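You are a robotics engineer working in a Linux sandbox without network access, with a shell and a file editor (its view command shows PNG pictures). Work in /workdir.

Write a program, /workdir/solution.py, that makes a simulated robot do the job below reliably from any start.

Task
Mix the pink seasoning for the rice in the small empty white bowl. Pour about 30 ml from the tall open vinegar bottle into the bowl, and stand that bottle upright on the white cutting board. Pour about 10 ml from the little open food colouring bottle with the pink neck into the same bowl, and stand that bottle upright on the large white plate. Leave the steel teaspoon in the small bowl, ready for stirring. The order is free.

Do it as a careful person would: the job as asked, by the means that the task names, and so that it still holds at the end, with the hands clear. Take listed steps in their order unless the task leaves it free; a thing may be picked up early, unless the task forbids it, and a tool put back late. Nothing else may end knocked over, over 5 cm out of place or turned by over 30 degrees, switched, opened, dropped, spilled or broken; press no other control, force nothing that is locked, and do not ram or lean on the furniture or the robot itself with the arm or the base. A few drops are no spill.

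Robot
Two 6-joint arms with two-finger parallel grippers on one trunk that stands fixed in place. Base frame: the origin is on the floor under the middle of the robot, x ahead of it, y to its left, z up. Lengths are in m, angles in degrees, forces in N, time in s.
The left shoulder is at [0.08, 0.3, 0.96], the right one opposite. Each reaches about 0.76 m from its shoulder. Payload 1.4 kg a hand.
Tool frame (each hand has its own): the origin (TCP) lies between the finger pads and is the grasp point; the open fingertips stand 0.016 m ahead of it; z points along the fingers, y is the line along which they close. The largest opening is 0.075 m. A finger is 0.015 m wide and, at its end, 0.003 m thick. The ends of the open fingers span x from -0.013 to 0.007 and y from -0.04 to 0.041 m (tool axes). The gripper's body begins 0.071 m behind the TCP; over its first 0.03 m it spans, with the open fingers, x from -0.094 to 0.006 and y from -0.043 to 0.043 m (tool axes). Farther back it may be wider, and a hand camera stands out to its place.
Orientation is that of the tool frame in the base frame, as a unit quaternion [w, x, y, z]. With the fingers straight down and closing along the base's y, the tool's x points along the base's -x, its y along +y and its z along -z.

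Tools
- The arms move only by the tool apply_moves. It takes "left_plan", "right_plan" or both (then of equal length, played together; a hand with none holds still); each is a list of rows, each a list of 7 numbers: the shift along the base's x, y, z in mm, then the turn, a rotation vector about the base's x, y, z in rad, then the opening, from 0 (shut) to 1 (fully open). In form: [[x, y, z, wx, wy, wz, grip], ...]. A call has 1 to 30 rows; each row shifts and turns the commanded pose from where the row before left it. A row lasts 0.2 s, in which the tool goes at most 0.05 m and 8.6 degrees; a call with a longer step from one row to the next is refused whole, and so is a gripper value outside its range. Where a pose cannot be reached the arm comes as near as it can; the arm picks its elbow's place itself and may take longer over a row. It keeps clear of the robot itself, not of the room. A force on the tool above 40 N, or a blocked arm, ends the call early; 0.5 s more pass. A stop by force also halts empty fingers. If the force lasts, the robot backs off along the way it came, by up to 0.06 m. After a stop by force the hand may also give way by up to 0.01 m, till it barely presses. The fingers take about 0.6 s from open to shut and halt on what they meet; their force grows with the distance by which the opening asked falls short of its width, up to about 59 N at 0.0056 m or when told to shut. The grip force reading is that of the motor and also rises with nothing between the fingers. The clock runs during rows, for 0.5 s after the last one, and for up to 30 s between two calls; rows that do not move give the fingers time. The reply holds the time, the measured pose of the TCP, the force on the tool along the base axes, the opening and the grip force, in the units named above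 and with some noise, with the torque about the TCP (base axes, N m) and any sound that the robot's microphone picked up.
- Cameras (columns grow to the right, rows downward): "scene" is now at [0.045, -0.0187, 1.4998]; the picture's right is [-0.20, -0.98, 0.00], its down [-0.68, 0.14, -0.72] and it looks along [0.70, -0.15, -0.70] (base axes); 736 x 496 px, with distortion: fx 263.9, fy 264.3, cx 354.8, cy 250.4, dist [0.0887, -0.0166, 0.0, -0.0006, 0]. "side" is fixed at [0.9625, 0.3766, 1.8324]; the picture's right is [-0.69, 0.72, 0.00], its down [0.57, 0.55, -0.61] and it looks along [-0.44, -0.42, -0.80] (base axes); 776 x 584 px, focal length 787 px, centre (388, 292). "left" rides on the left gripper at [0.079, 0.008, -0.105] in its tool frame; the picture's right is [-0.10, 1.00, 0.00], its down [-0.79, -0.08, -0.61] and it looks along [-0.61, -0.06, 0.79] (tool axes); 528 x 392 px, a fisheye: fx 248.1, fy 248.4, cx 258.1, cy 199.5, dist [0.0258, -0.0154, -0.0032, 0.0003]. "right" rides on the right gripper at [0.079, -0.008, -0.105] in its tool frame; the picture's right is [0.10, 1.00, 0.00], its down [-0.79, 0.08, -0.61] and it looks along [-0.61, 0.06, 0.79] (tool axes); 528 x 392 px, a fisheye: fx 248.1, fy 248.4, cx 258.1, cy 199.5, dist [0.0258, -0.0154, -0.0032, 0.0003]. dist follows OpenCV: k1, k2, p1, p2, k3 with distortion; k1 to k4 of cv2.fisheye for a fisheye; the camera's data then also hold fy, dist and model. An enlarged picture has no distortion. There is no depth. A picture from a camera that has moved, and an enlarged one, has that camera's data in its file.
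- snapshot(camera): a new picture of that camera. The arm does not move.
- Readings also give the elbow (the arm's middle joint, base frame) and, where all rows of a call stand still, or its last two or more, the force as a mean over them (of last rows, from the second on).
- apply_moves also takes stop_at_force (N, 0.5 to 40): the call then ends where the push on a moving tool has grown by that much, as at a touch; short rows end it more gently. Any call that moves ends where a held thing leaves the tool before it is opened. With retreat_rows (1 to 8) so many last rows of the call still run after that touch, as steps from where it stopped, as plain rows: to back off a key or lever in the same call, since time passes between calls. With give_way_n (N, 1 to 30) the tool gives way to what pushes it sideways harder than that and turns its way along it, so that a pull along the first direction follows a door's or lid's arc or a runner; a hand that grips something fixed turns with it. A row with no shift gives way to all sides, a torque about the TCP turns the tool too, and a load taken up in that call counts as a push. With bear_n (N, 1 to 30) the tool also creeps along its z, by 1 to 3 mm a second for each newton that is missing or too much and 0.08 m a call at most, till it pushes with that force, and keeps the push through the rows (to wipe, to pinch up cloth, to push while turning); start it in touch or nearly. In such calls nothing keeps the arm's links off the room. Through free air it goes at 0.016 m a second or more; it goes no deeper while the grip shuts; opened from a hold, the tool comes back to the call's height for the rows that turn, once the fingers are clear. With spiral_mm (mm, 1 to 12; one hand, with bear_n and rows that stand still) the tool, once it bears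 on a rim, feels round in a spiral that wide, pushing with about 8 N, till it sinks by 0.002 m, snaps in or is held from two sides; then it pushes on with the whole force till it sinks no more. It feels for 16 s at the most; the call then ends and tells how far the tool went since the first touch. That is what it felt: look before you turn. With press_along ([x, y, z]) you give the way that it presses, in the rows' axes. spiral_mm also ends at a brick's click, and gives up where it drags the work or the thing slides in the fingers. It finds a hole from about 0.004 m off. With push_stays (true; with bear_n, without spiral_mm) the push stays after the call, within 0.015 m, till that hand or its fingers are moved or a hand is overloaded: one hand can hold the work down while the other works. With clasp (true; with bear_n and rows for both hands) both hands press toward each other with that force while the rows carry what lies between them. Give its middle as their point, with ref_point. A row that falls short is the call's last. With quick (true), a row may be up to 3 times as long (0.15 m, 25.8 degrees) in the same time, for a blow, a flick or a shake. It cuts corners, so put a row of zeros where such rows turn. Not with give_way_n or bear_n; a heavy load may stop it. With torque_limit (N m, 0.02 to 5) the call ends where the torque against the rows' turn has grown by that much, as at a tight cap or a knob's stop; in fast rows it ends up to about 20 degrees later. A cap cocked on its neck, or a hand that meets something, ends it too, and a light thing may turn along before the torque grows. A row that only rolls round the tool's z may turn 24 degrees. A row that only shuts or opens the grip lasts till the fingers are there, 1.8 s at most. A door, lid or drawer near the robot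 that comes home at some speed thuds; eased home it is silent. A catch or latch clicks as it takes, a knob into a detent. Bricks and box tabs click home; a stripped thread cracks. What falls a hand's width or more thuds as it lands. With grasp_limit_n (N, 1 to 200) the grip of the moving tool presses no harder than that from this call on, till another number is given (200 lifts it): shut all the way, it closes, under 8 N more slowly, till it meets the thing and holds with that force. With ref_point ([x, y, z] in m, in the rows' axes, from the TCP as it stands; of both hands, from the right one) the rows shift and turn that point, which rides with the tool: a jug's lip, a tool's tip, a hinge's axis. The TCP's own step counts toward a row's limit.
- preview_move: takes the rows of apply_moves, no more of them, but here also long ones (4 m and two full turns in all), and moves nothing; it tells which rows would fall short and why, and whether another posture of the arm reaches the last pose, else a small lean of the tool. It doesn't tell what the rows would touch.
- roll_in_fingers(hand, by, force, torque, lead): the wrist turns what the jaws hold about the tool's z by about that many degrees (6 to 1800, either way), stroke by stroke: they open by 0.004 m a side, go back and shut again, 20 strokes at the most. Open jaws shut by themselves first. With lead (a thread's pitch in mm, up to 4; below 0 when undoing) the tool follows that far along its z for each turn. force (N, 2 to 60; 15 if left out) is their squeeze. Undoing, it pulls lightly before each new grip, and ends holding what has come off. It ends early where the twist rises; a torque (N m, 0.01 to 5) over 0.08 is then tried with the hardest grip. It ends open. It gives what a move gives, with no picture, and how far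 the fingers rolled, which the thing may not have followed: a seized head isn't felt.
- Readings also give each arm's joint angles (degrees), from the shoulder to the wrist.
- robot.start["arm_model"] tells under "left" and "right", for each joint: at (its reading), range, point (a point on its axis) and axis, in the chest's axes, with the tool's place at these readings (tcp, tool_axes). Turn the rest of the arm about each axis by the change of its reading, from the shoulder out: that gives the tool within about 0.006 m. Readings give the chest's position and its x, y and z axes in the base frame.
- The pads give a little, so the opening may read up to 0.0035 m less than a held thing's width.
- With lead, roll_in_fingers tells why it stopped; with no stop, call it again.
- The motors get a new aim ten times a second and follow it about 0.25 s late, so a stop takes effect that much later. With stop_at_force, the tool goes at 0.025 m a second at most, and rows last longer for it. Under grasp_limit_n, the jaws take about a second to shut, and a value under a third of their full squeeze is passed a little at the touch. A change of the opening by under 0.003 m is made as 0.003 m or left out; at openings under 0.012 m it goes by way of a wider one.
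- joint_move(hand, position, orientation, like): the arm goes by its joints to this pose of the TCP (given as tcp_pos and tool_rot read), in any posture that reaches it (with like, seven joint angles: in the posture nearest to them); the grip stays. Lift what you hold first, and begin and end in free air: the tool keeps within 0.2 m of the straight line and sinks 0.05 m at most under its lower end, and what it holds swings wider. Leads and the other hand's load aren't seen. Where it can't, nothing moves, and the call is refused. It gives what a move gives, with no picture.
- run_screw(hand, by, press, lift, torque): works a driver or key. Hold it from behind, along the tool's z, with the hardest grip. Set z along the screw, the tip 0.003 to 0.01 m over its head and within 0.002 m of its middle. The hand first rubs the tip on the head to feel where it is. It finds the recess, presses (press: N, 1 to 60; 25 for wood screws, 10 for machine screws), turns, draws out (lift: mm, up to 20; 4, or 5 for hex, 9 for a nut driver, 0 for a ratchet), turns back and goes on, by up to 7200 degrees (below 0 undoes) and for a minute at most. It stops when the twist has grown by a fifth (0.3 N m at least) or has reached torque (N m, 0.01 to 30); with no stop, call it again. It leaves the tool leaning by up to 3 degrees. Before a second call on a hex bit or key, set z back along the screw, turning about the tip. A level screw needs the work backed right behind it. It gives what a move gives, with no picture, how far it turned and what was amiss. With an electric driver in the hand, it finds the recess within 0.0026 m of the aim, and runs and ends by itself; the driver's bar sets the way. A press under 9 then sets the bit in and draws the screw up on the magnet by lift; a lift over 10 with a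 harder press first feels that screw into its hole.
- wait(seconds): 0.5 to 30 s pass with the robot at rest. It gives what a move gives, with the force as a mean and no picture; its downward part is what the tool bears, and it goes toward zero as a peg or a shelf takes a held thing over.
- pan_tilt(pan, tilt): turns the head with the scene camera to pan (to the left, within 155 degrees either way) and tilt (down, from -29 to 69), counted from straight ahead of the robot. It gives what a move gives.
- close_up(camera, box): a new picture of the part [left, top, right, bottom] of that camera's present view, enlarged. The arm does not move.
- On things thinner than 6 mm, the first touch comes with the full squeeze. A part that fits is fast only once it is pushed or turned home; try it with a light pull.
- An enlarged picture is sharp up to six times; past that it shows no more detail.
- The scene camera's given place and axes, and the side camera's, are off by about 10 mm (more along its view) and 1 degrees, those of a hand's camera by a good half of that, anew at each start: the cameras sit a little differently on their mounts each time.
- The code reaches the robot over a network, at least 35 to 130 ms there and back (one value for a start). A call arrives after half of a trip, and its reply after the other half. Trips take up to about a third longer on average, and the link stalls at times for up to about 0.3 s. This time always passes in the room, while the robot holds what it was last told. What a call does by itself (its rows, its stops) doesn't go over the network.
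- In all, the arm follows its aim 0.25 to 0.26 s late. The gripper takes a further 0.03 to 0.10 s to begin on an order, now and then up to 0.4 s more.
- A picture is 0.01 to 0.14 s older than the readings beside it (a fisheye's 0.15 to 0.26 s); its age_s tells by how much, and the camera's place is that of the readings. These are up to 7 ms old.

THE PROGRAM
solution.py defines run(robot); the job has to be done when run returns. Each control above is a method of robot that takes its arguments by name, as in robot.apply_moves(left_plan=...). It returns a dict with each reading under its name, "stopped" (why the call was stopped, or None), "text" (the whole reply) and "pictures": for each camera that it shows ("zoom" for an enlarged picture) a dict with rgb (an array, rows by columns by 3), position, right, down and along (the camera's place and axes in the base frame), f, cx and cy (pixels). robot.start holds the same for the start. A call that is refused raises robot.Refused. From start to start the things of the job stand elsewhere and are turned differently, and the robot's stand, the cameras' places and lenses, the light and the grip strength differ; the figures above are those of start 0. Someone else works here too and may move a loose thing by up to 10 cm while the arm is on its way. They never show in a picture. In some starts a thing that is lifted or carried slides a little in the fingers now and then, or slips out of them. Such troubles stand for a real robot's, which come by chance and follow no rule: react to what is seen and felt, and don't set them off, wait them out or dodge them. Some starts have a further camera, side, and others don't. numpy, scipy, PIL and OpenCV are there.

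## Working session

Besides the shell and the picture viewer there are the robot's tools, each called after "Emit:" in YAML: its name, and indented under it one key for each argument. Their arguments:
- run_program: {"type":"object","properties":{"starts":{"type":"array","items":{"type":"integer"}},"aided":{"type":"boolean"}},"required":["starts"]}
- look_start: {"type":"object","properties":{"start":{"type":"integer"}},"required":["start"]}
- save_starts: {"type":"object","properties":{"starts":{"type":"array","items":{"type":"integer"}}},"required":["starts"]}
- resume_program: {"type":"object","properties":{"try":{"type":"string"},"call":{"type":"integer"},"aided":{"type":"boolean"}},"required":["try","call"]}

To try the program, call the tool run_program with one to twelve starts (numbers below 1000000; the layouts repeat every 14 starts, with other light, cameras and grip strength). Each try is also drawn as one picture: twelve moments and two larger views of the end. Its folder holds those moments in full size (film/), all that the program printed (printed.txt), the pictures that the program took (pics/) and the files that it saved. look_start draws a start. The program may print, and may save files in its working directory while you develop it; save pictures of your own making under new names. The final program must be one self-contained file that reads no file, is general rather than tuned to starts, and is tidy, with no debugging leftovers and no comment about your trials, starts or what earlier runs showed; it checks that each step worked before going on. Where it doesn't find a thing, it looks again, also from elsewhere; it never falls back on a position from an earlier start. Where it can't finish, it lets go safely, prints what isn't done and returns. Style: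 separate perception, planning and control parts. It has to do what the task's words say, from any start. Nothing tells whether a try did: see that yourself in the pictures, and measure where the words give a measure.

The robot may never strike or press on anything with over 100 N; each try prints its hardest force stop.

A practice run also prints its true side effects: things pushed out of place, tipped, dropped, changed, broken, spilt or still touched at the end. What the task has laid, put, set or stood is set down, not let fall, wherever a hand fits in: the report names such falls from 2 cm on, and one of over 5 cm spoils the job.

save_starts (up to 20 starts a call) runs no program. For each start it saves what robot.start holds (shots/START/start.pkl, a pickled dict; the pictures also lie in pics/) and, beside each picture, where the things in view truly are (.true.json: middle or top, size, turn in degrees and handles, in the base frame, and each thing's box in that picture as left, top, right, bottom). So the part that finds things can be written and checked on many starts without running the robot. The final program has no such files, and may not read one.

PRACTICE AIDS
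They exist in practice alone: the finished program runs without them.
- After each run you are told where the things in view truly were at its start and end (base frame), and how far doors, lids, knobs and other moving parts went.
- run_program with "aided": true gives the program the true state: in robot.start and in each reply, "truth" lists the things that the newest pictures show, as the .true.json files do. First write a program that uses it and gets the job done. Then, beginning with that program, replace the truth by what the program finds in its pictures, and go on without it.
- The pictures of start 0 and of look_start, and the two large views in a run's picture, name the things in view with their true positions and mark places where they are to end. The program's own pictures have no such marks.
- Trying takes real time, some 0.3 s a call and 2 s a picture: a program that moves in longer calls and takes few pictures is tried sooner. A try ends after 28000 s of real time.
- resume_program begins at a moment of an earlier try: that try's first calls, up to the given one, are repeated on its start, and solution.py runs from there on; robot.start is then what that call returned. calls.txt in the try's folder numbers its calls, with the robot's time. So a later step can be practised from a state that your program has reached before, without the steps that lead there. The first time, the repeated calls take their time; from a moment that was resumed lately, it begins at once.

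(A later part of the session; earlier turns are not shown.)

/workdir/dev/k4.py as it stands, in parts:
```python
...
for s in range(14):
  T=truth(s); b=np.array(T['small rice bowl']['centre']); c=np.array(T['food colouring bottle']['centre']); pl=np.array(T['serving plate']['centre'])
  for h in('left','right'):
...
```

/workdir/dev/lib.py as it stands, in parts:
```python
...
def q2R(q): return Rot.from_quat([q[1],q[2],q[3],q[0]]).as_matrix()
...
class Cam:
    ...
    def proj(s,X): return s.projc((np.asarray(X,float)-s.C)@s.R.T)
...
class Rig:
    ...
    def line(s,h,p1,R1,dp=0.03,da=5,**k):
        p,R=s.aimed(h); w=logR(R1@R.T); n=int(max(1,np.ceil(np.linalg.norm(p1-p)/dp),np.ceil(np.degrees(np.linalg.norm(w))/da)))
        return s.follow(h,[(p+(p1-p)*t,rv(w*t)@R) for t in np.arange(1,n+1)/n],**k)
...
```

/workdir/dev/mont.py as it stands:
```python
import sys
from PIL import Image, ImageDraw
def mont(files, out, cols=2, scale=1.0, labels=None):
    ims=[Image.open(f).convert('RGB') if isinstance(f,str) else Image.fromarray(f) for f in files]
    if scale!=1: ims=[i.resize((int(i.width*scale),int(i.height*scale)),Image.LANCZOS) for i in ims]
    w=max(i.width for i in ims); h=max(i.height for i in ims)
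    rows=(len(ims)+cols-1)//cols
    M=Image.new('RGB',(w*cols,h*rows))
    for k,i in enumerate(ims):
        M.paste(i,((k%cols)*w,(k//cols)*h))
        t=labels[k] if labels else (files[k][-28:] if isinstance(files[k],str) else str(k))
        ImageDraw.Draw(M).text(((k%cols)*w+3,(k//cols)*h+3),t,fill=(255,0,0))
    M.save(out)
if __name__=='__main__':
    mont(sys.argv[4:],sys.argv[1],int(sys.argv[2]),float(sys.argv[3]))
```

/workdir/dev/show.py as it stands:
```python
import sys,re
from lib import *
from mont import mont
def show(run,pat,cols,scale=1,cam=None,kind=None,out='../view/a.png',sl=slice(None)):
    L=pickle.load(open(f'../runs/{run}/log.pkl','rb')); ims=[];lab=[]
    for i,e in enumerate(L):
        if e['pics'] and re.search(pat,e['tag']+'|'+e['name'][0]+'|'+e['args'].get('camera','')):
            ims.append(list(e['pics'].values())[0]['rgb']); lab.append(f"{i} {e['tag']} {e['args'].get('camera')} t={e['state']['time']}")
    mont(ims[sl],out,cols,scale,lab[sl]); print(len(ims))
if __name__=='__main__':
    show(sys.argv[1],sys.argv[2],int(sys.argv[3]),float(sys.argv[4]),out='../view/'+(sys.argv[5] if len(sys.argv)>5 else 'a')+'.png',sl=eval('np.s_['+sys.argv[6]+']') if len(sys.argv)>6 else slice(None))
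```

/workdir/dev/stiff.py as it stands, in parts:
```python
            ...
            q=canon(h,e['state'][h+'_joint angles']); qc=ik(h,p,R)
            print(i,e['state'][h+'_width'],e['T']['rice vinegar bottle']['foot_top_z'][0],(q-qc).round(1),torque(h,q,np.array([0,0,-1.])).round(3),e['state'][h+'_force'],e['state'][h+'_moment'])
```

View /workdir/view/a.png

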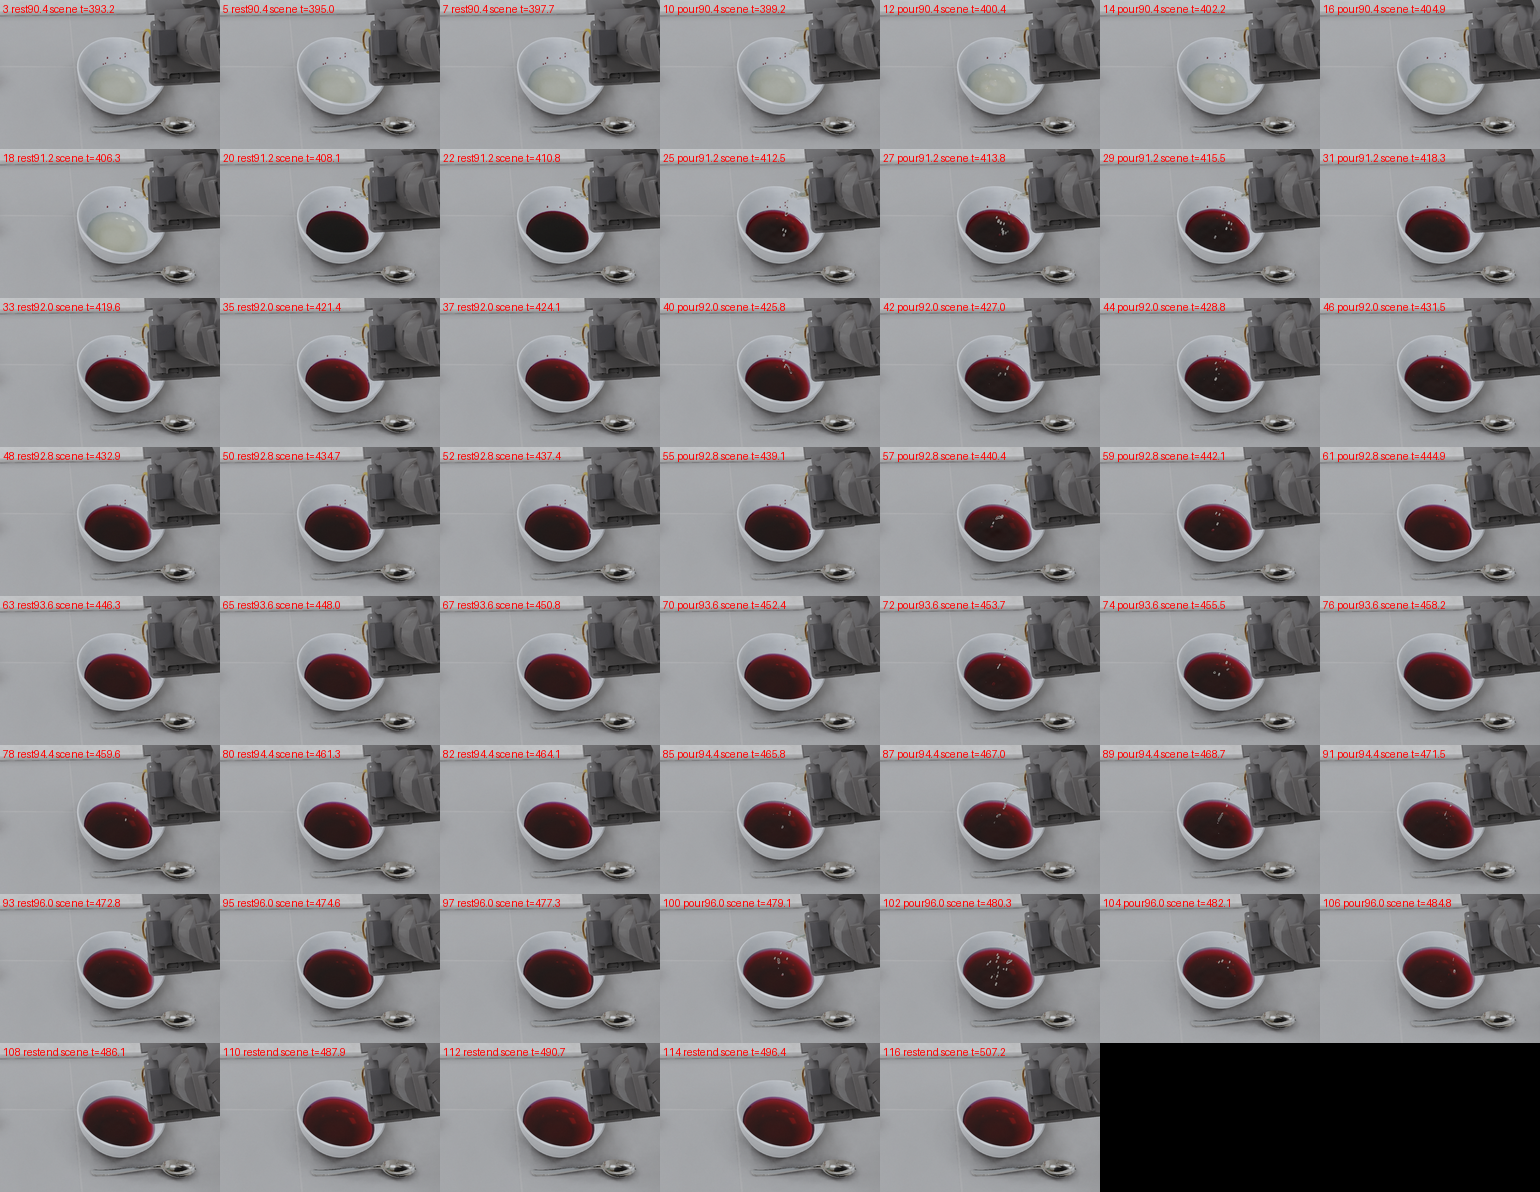

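View /workdir/view/b.png

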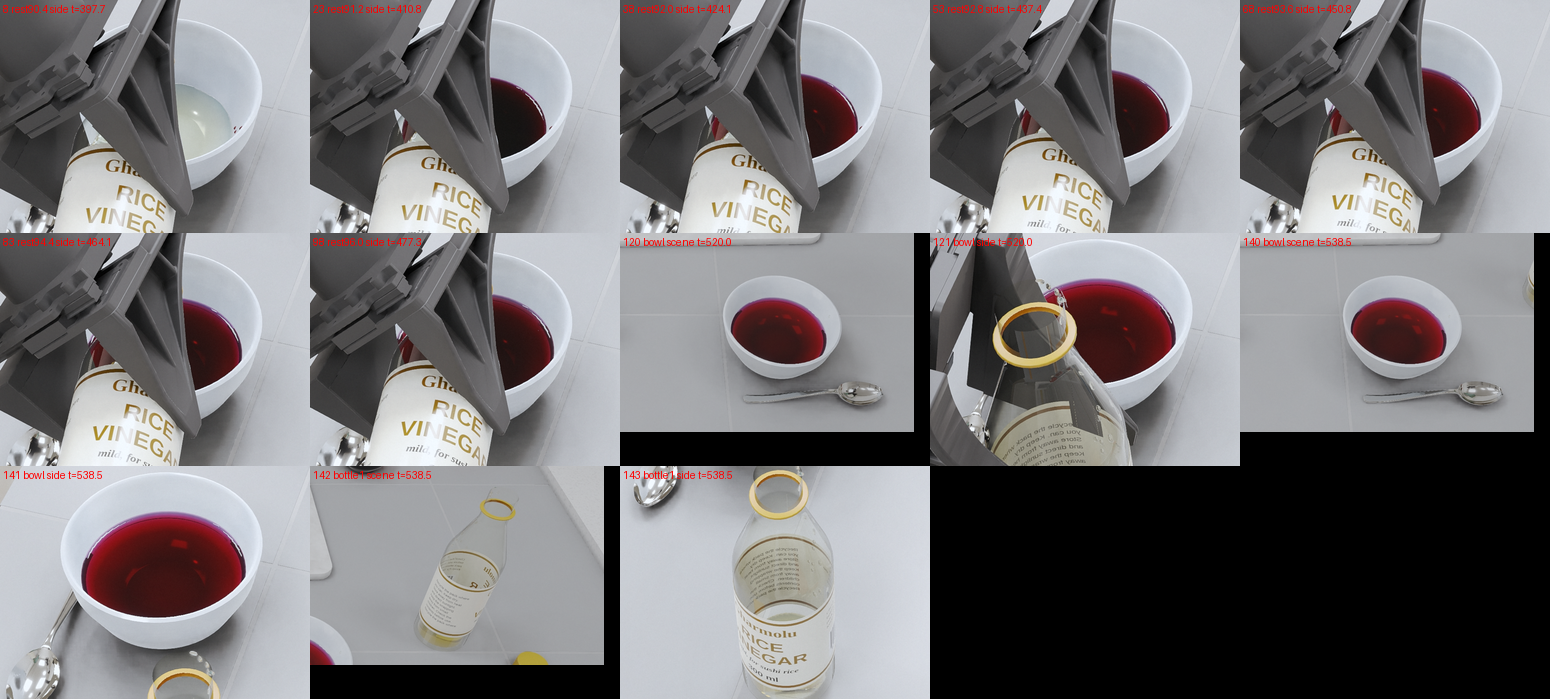

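```bash
cd /workdir/dev; cat > t1.py <<'E'
from lib import *
from mont import mont
def pic(run,i):
    L=pickle.load(open(f'../runs/{run}/log.pkl','rb')); e=L[i]; return Cam(list(e['pics'].values())[0]),e
if __name__=='__main__':
    ims=[]
    for run,i,box in(('011_start3',140,(230,80,580,400)),('011_start3',22,(230,80,580,400)),('011_start3',37,(230,80,580,400)),('010_start3',2,(230,80,580,400))):
        c,e=pic(run,i); ims.append(cv2.resize(c.rgb[box[1]:box[3],box[0]:box[2]],None,fx=2.2,fy=2.2,interpolation=cv2.INTER_CUBIC))
        print(c.K,c.C,e['T']['small rice bowl'])
    mont(ims,'../view/a.png',2)
E
python3 t1.py
```

```text
[[1730.     0.    47.7]
 [   0.  1730.   111. ]
 [   0.     0.     1. ]] [0.043  0.0001 1.4937] {'name': 'small rice bowl', 'centre': [0.474, -0.132, 0.93], 'size': [0.118, 0.115, 0.061], 'yaw': 122.0, 'tilt': 0, 'foot_top_z': [0.9, 0.961]}
[[1730.     0.    44.8]
 [   0.  1730.   128.9]
 [   0.     0.     1. ]] [0.043  0.     1.4937] {'name': 'small rice bowl', 'centre': [0.474, -0.133, 0.93], 'size': [0.118, 0.115, 0.061], 'yaw': 121.0, 'tilt': 0, 'foot_top_z': [0.9, 0.961]}
[[1730.     0.    44.8]
 [   0.  1730.   128.9]
 [   0.     0.     1. ]] [0.043  0.     1.4937] {'name': 'small rice bowl', 'centre': [0.474, -0.133, 0.93], 'size': [0.118, 0.115, 0.061], 'yaw': 121.0, 'tilt': 0, 'foot_top_z': [0.9, 0.961]}
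[[1747.2    0.    53.4]
 [   0.  1747.2  106.6]
 [   0.     0.     1. ]] [0.043  0.0001 1.4937] {'name': 'small rice bowl', 'centre': [0.472, -0.129, 0.93], 'size': [0.118, 0.115, 0.061], 'yaw': 113.0, 'tilt': 0, 'foot_top_z': [0.9, 0.961]}
```

View /workdir/view/a.png

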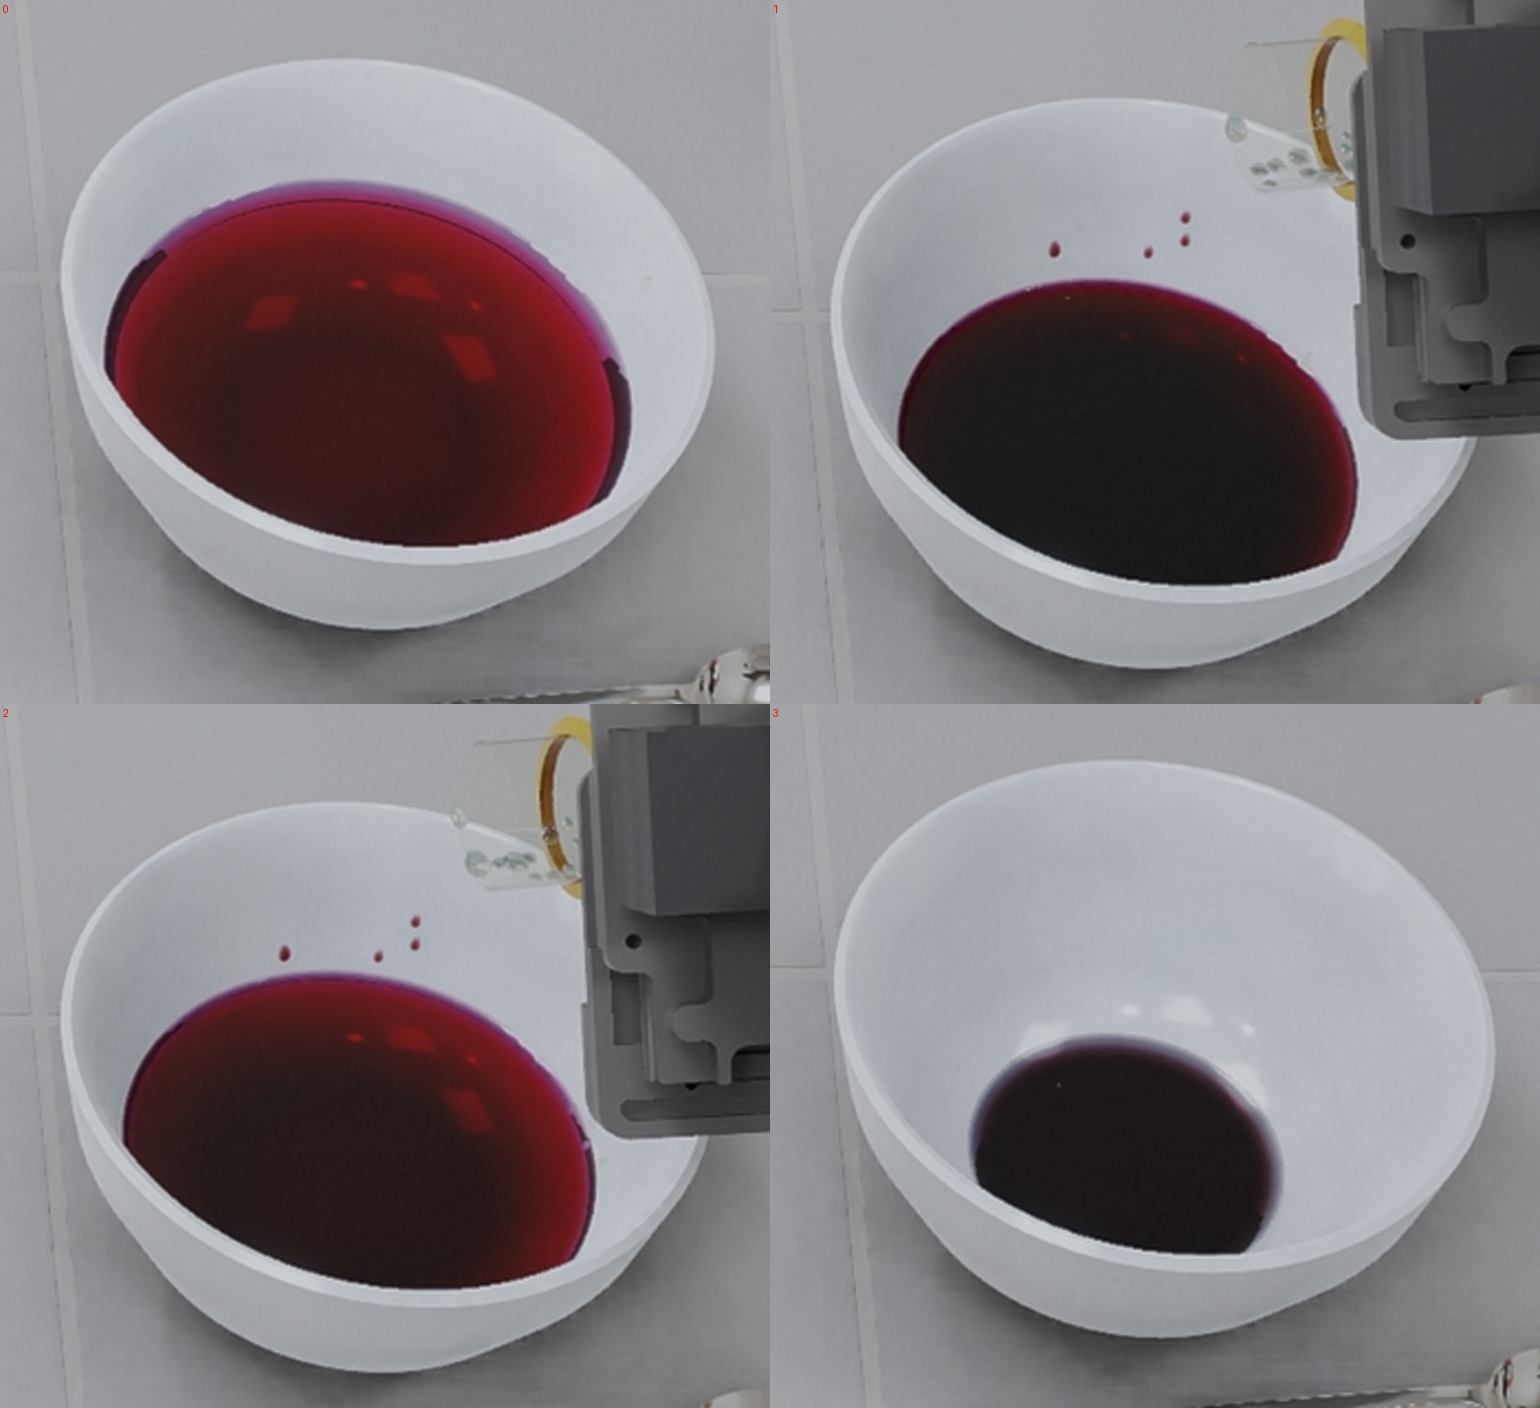

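```bash
cd /workdir/dev; cat > cal.py <<'E'
from t1 import *
from scipy.optimize import least_squares
from scipy.ndimage import map_coordinates, gaussian_filter1d
def circ(c,r,z,a): return np.stack([c[0]+r*np.cos(a),c[1]+r*np.sin(a),z+0*a],-1)
def samp(im,u): return map_coordinates(im,[u[...,1],u[...,0]],order=1,mode='nearest')
def rim(c,xy,draw=None):
    g=c.rgb.astype(np.float32).mean(2); x=np.r_[xy,.959]
    far=np.arctan2(*(xy-c.C[:2])[::-1])
    a=far+np.radians(np.arange(-180,180,3.))
    for reach in(.025,.006,.002):
        rr=np.arange(-reach,reach,.0002)
        U=c.proj(circ(x,.0583+rr[None],x[2],a[:,None]+0*rr))
        P=-gaussian_filter1d(samp(g,U),2,axis=1,order=1)
        if reach>.01:
            best=max((np.clip(P[np.arange(len(a)),np.clip(((dx*np.cos(a)+dy*np.sin(a)+reach)/.0002).astype(int),0,len(rr)-1)],0,1).mean(),dx,dy) for dx in np.arange(-.024,.024,.0007) for dy in np.arange(-.024,.024,.0007))
            x[:2]+=best[1:]; continue
        k=P.argmax(1); u=U[np.arange(len(a)),k]
        f=lambda p:np.linalg.norm(c.hit(u,p[2])[:,:2]-p[:2],axis=1)-.0583
        s=least_squares(f,x,loss='cauchy',f_scale=.0004,x_scale=.001); x=s.x
    if draw is not None:
        for p in u: cv2.circle(draw,tuple(np.round(p).astype(int)),1,(0,0,255),-1)
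    return x,np.median(abs(s.fun))
def pool(c,x,draw=None,thr=.8):
    g=c.rgb[...,1].astype(np.float32)
    far=np.arctan2(*(x[:2]-c.C[:2])[::-1])
    m=np.zeros(g.shape,np.uint8); cv2.fillPoly(m,[np.round(c.proj(circ(x,.0535,x[2]+.001,np.linspace(0,2*np.pi,90)))).astype(np.int32)],1)
    wall=np.percentile(g[m>0],90)
    d=((g<wall*thr)&(m>0)).astype(np.uint8); d=cv2.morphologyEx(d,cv2.MORPH_OPEN,np.ones((7,7),np.uint8))
    n,lab,st,_=cv2.connectedComponentsWithStats(d); 
    if n<2: return None
    red=[((lab==k)&(g<wall*.3)).sum() for k in range(1,n)]; k=1+np.argmax(red)
    cs=max(cv2.findContours((lab==k).astype(np.uint8),cv2.RETR_EXTERNAL,cv2.CHAIN_APPROX_NONE)[0],key=len)[:,0].astype(float)
    me=cv2.erode(m,np.ones((7,7),np.uint8)); u=cs[me[cs[:,1].astype(int),cs[:,0].astype(int)]>0]
    f=lambda p:np.linalg.norm(c.hit(u,x[2]-.059+p[1])[:,:2]-x[:2]-p[2]*np.array([-np.sin(far),np.cos(far)]),axis=1)-p[0]
    s=least_squares(f,[.035,.02,0],loss='cauchy',f_scale=.0005,x_scale=.001)
    if draw is not None:
        for p in u[::4]: cv2.circle(draw,tuple(np.round(p).astype(int)),1,(0,255,0),-1)
    return s.x+[.0002,0,0],np.median(abs(s.fun))
if __name__=='__main__':
    ims=[]
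    for run,I in(('009_start3',[226,227]),('010_start3',[2,3,70,122,153,154]),('011_start3',[20,22,35,37,52,67,82,97,116,120,140,141])):
        L=pickle.load(open(f'../runs/{run}/log.pkl','rb'))
        for i in I:
            e=L[i]; c=Cam(list(e['pics'].values())[0]); b=np.array(e['T']['small rice bowl']['centre'][:2]); dr=c.rgb.copy()
            x,r=rim(c,b,dr); p=pool(c,x,dr); p2=pool(c,x,None,.5)
            print(run,i,e['args']['camera'],((x-np.r_[b,.959])*1000).round(1),round(r*1000,2),(p[0]*1000).round(1),round(p[1]*1000,2),(p2[0]*1000).round(1)); ims.append(dr)
    mont(ims[::2],'../view/a.png',4,.5)
E
python3 cal.py
```

```text
009_start3 226 scene [-0.8 -9.5 -3.8] 0.16 [29.3 11.8 -0.1] 0.18 [28.3 11.   0.1]
009_start3 227 side [ 6.7 -6.4 13.4] 0.21 [28.9 13.2 -0.6] 0.29 [28.  12.4 -0.5]
010_start3 2 scene [-0.6 -9.6 -3.9] 0.07 [29.3 11.9 -0. ] 0.18 [28.3 11.   0.1]
010_start3 3 side [ 6.7 -6.5 13.6] 0.21 [28.8 13.3 -0.6] 0.28 [28.  12.5 -0.6]
010_start3 70 scene [-0.9 -9.4 -3.7] 0.09 [29.3 11.8  0.1] 0.15 [28.3 11.2  0.3]
010_start3 122 scene [-0.5 -9.4 -4.2] 0.12 [29.3 11.8  0.1] 0.15 [28.4 11.3  0.2]
010_start3 153 scene [-0.4 -9.2 -3.9] 0.14 [28.5 12.4  0.1] 0.26 [28.3 12.3  0.1]
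010_start3 154 side [ 5.7 -4.3 11. ] 0.2 [28.5 13.2 -0.9] 0.2 [28.4 13.2 -0.9]
011_start3 20 scene [-0.7 -9.3 -3.8] 0.17 [43.1 23.3  0.1] 0.13 [42.9 22.8  0. ]
011_start3 22 scene [-0.7 -9.4 -3.9] 0.17 [43.1 23.3  0.1] 0.13 [42.9 22.8  0.1]
011_start3 35 scene [-0.4 -9.4 -4.3] 0.12 [44.2 25.4  0. ] 0.14 [44.  24.7  0. ]
011_start3 37 scene [-0.4 -9.4 -4.3] 0.11 [44.2 25.4  0. ] 0.14 [44.  24.6  0. ]
011_start3 52 scene [-0.5 -9.4 -4.1] 0.16 [45.3 27.7  0. ] 0.2 [45.1 26.8  0.1]
011_start3 67 scene [-0.5 -9.4 -4.1] 0.03 [46.2 29.1  0. ] 0.2 [45.9 28.2  0. ]
011_start3 82 scene [-0.6 -9.4 -4. ] 0.17 [46.7 30.3  0.1] 0.22 [46.4 29.4  0.1]
011_start3 97 scene [-0.8 -9.4 -3.7] 0.15 [47.9 32.7  0.1] 0.21 [47.7 31.4  0.3]
011_start3 116 scene [-0.7 -9.3 -3.8] 0.16 [48.8 34.5  0.1] 0.19 [48.5 33.2  0.3]
011_start3 120 scene [-0.8 -9.3 -3.9] 0.16 [48.6 34.6  0. ] 0.15 [48.6 32.8  0.2]
011_start3 140 scene [-0.9 -9.2 -3.7] 0.15 [48.6 34.5 -0. ] 0.15 [48.6 32.7  0.2]
011_start3 141 side [ 6.6 -6.1 13.5] 0.23 [45.5 38.5 -0.9] 0.37 [47.  35.4 -1.2]
```

View /workdir/view/a.png

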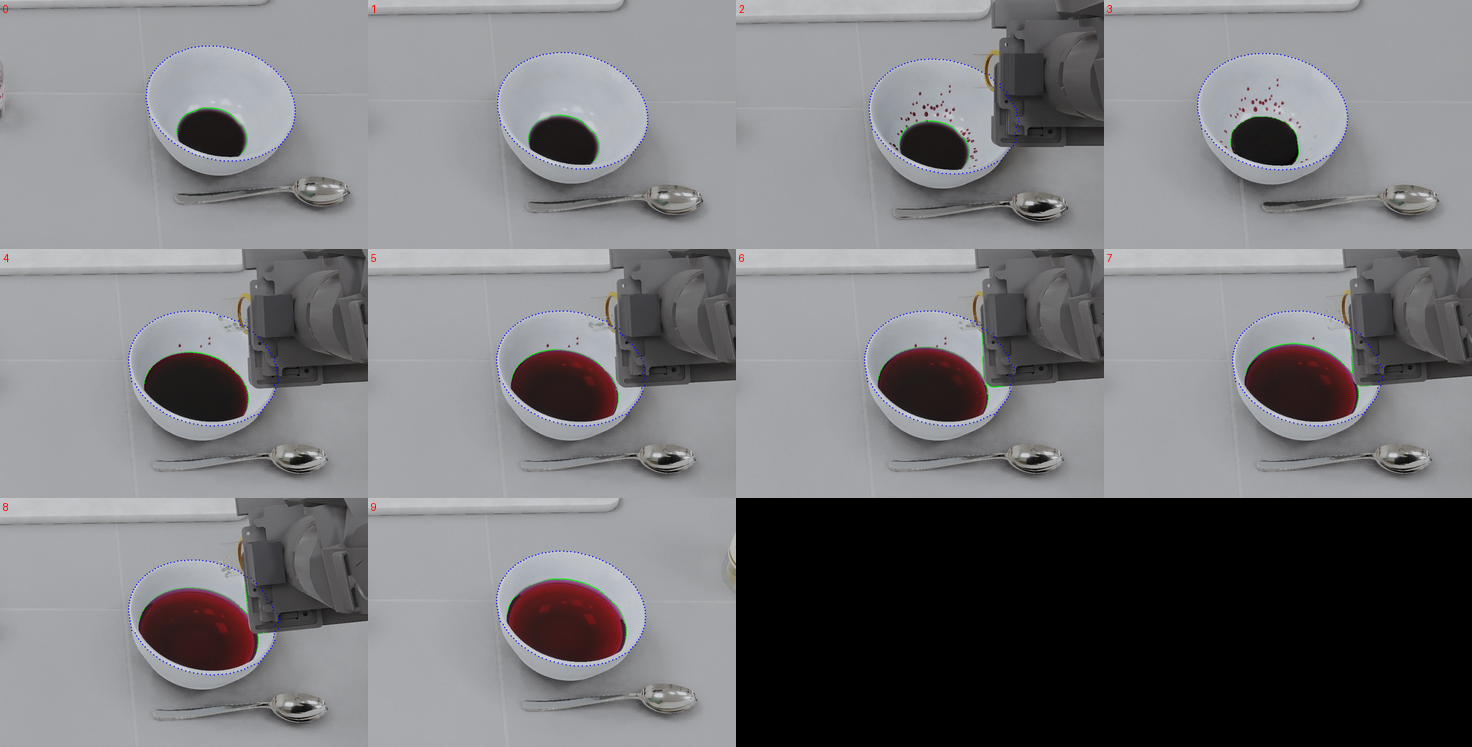

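```bash
cd /workdir/dev; cat > t2.py <<'E'
from cal import *
ims=[]
for run,i,name,R,H in(('009_start3',121,'food colouring bottle',.016,.086),('009_start3',229,'food colouring bottle',.016,.086),('009_start3',119,'rice vinegar bottle',.029,.198),('011_start3',143,'rice vinegar bottle',.029,.198),('011_start3',142,'rice vinegar bottle',.029,.198)):
    c,e=pic(run,i); b=np.array(e['T'][name]['centre']); print(b,c.C,c.K[0,0])
    if e['args']['camera']=='side': b+=[.0067,-.0064,.0134]
    else: b+=[-.0007,-.0094,-.004]
    # virtual camera looking at bottle, upright
    al=b-c.C; D=np.linalg.norm(al); al/=D; rt=np.cross(al,[0,0,1]); rt/=np.linalg.norm(rt); dn=np.cross(al,rt)
    s=(.1e-3 if R<.02 else .22e-3); print('elev',np.degrees(np.arcsin(-al[2])),'mm/px',s*1e3)
    yy,xx=np.mgrid[-400:400,-180:180]
    U=c.proj(b+xx[...,None]*s*rt+yy[...,None]*s*dn).astype(np.float32)
    im=cv2.remap(c.rgb,U[...,0],U[...,1],cv2.INTER_CUBIC)
    for y in range(0,800,50): cv2.line(im,(0,y),(12,y),(255,0,0),1); cv2.putText(im,str(y),(14,y+4),0,.35,(255,0,0))
    ims.append(im)
mont(ims,'../view/a.png',5)
E
python3 t2.py
```

```text
[0.546 0.04  0.943] [ 0.7098 -0.72    1.6489] 4503.0
elev 41.974019011222275 mm/px 0.1
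[0.505 0.062 0.943] [ 0.7098 -0.72    1.6489] 4545.5
elev 40.86259718331394 mm/px 0.1
[ 0.714 -0.081  1.01 ] [ 0.7098 -0.72    1.6489] 2217.5
elev 44.67240695782324 mm/px 0.22
[ 0.554 -0.318  0.999] [ 0.7098 -0.72    1.6489] 3244.8
elev 56.40778683145075 mm/px 0.22
[ 0.554 -0.318  0.999] [0.0429 0.0001 1.4937] 1738.0
elev 39.432029054584426 mm/px 0.22
```

View /workdir/view/a.png

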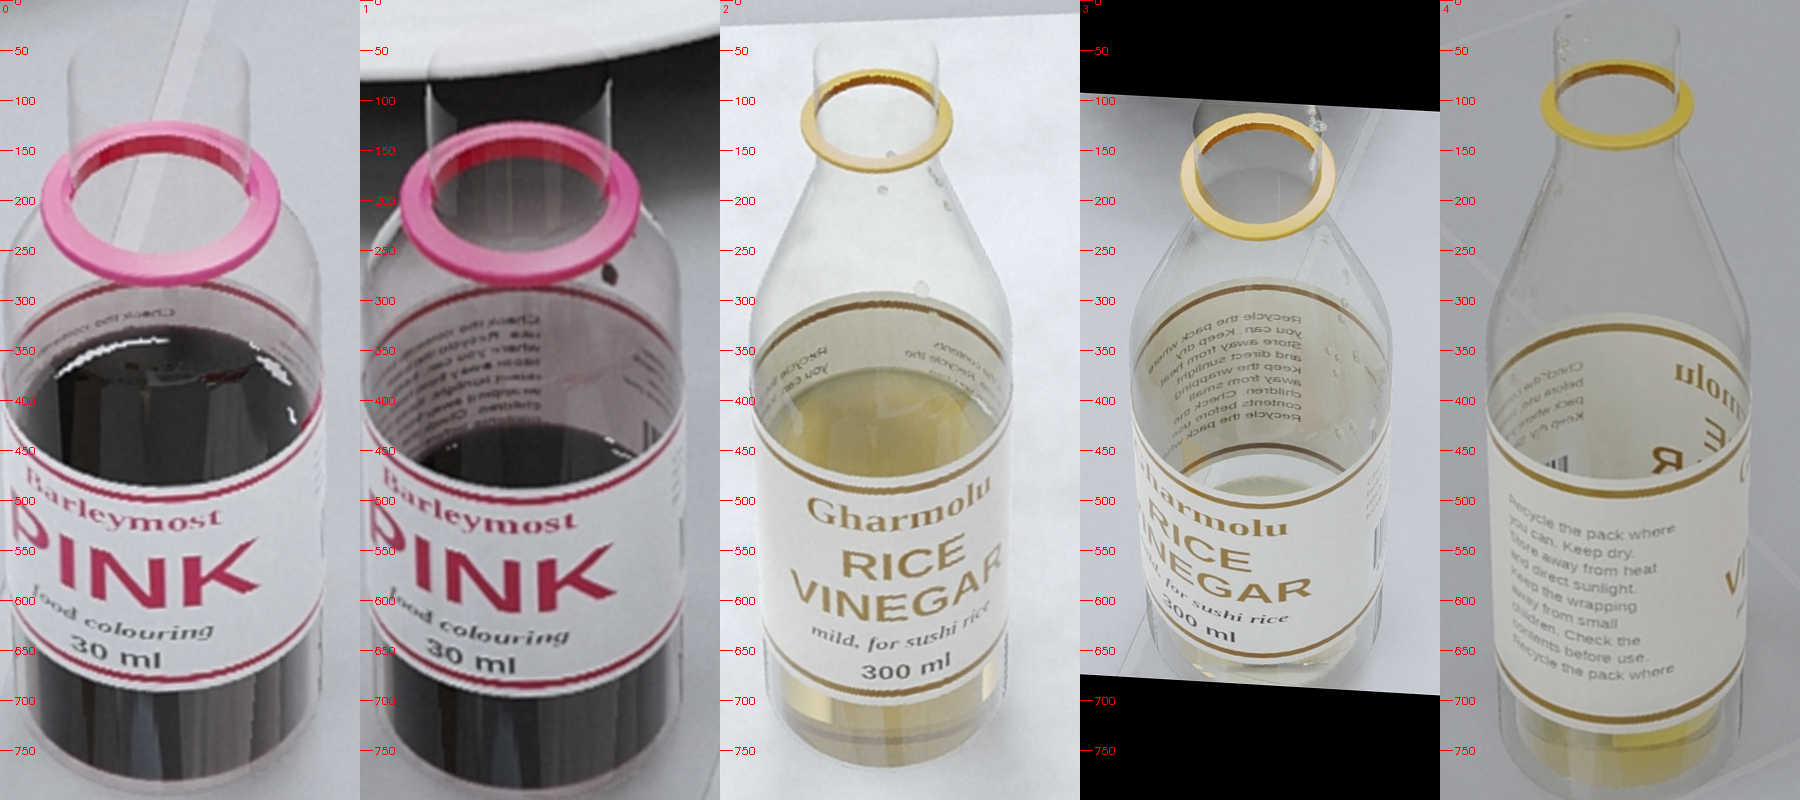

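```bash
cd /workdir/dev; python3 show.py 009_start3 '(pre|held)\|' 3 1 a; cat > t3.py <<'E'
from lib import *
for s in range(20):
    d=pickle.load(open(f'../shots/{s}/start.pkl','rb')); out=[]
    for h in('left','right'):
        c=Cam(d['pictures'][h]); p=np.array(d[h+'_tcp_pos']); R=q2R(d[h+'_tool_rot'])
        out.append((R.T@(c.C-p)*1000).round(1)); out.append((c.R@R)[2].round(3)); out.append((c.rgb.shape[:2],round(c.K[0,0])))
    if s<8: print(s,*out)
ims=[]
for s in range(12):
    d=pickle.load(open(f'../shots/{s}/start.pkl','rb')); h='right'
    c=Cam(d['pictures'][h]); p=np.array(d[h+'_tcp_pos']); R=q2R(d[h+'_tool_rot'])
    yy,xx=np.mgrid[-60:60,-240:240]*.00025
    X=np.stack([0*xx+.006,xx,.012-yy],-1); U=c.proj(p+X@R.T).astype(np.float32)
    im=cv2.remap(c.rgb,U[...,0],U[...,1],cv2.INTER_CUBIC)
    for y in(-.0375,.0375): cv2.circle(im,(int(240+y/.00025),int(60-.004/.00025)),2,(255,0,0),-1)
    ims.append(im)
from mont import mont
mont(ims,'../view/b.png',3)
E
python3 t3.py
```

```text
6
0 [  78.    9. -105.] [-0.608 -0.06   0.792] ((392, 528), 248) [  78.7   -8.7 -106.1] [-0.608  0.061  0.791] ((392, 528), 248)
1 [  80.5    8.  -104.4] [-0.607 -0.061  0.793] ((392, 528), 248) [  78.6   -7.2 -105.8] [-0.607  0.06   0.792] ((392, 528), 248)
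2 [  78.7    9.4 -104.6] [-0.608 -0.06   0.791] ((392, 528), 248) [  78.6   -8.5 -105.7] [-0.609  0.06   0.791] ((392, 528), 248)
3 [  78.4    7.  -104.6] [-0.609 -0.059  0.791] ((392, 528), 248) [  80.2   -8.2 -105.6] [-0.61   0.061  0.79 ] ((392, 528), 248)
4 [  80.3    8.4 -104.3] [-0.611 -0.059  0.79 ] ((392, 528), 248) [  78.7   -7.5 -105.8] [-0.61   0.061  0.79 ] ((392, 528), 248)
5 [  77.9    8.6 -104.6] [-0.609 -0.058  0.791] ((392, 528), 248) [  78.8   -9.  -105.8] [-0.608  0.062  0.791] ((392, 528), 248)
6 [  77.7    7.3 -104.5] [-0.61  -0.062  0.79 ] ((392, 528), 248) [  79.8   -8.6 -105.8] [-0.608  0.06   0.791] ((392, 528), 248)
7 [  80.7    6.9 -104.3] [-0.611 -0.059  0.79 ] ((392, 528), 248) [  79.3   -7.1 -105.8] [-0.611  0.059  0.789] ((392, 528), 248)
```

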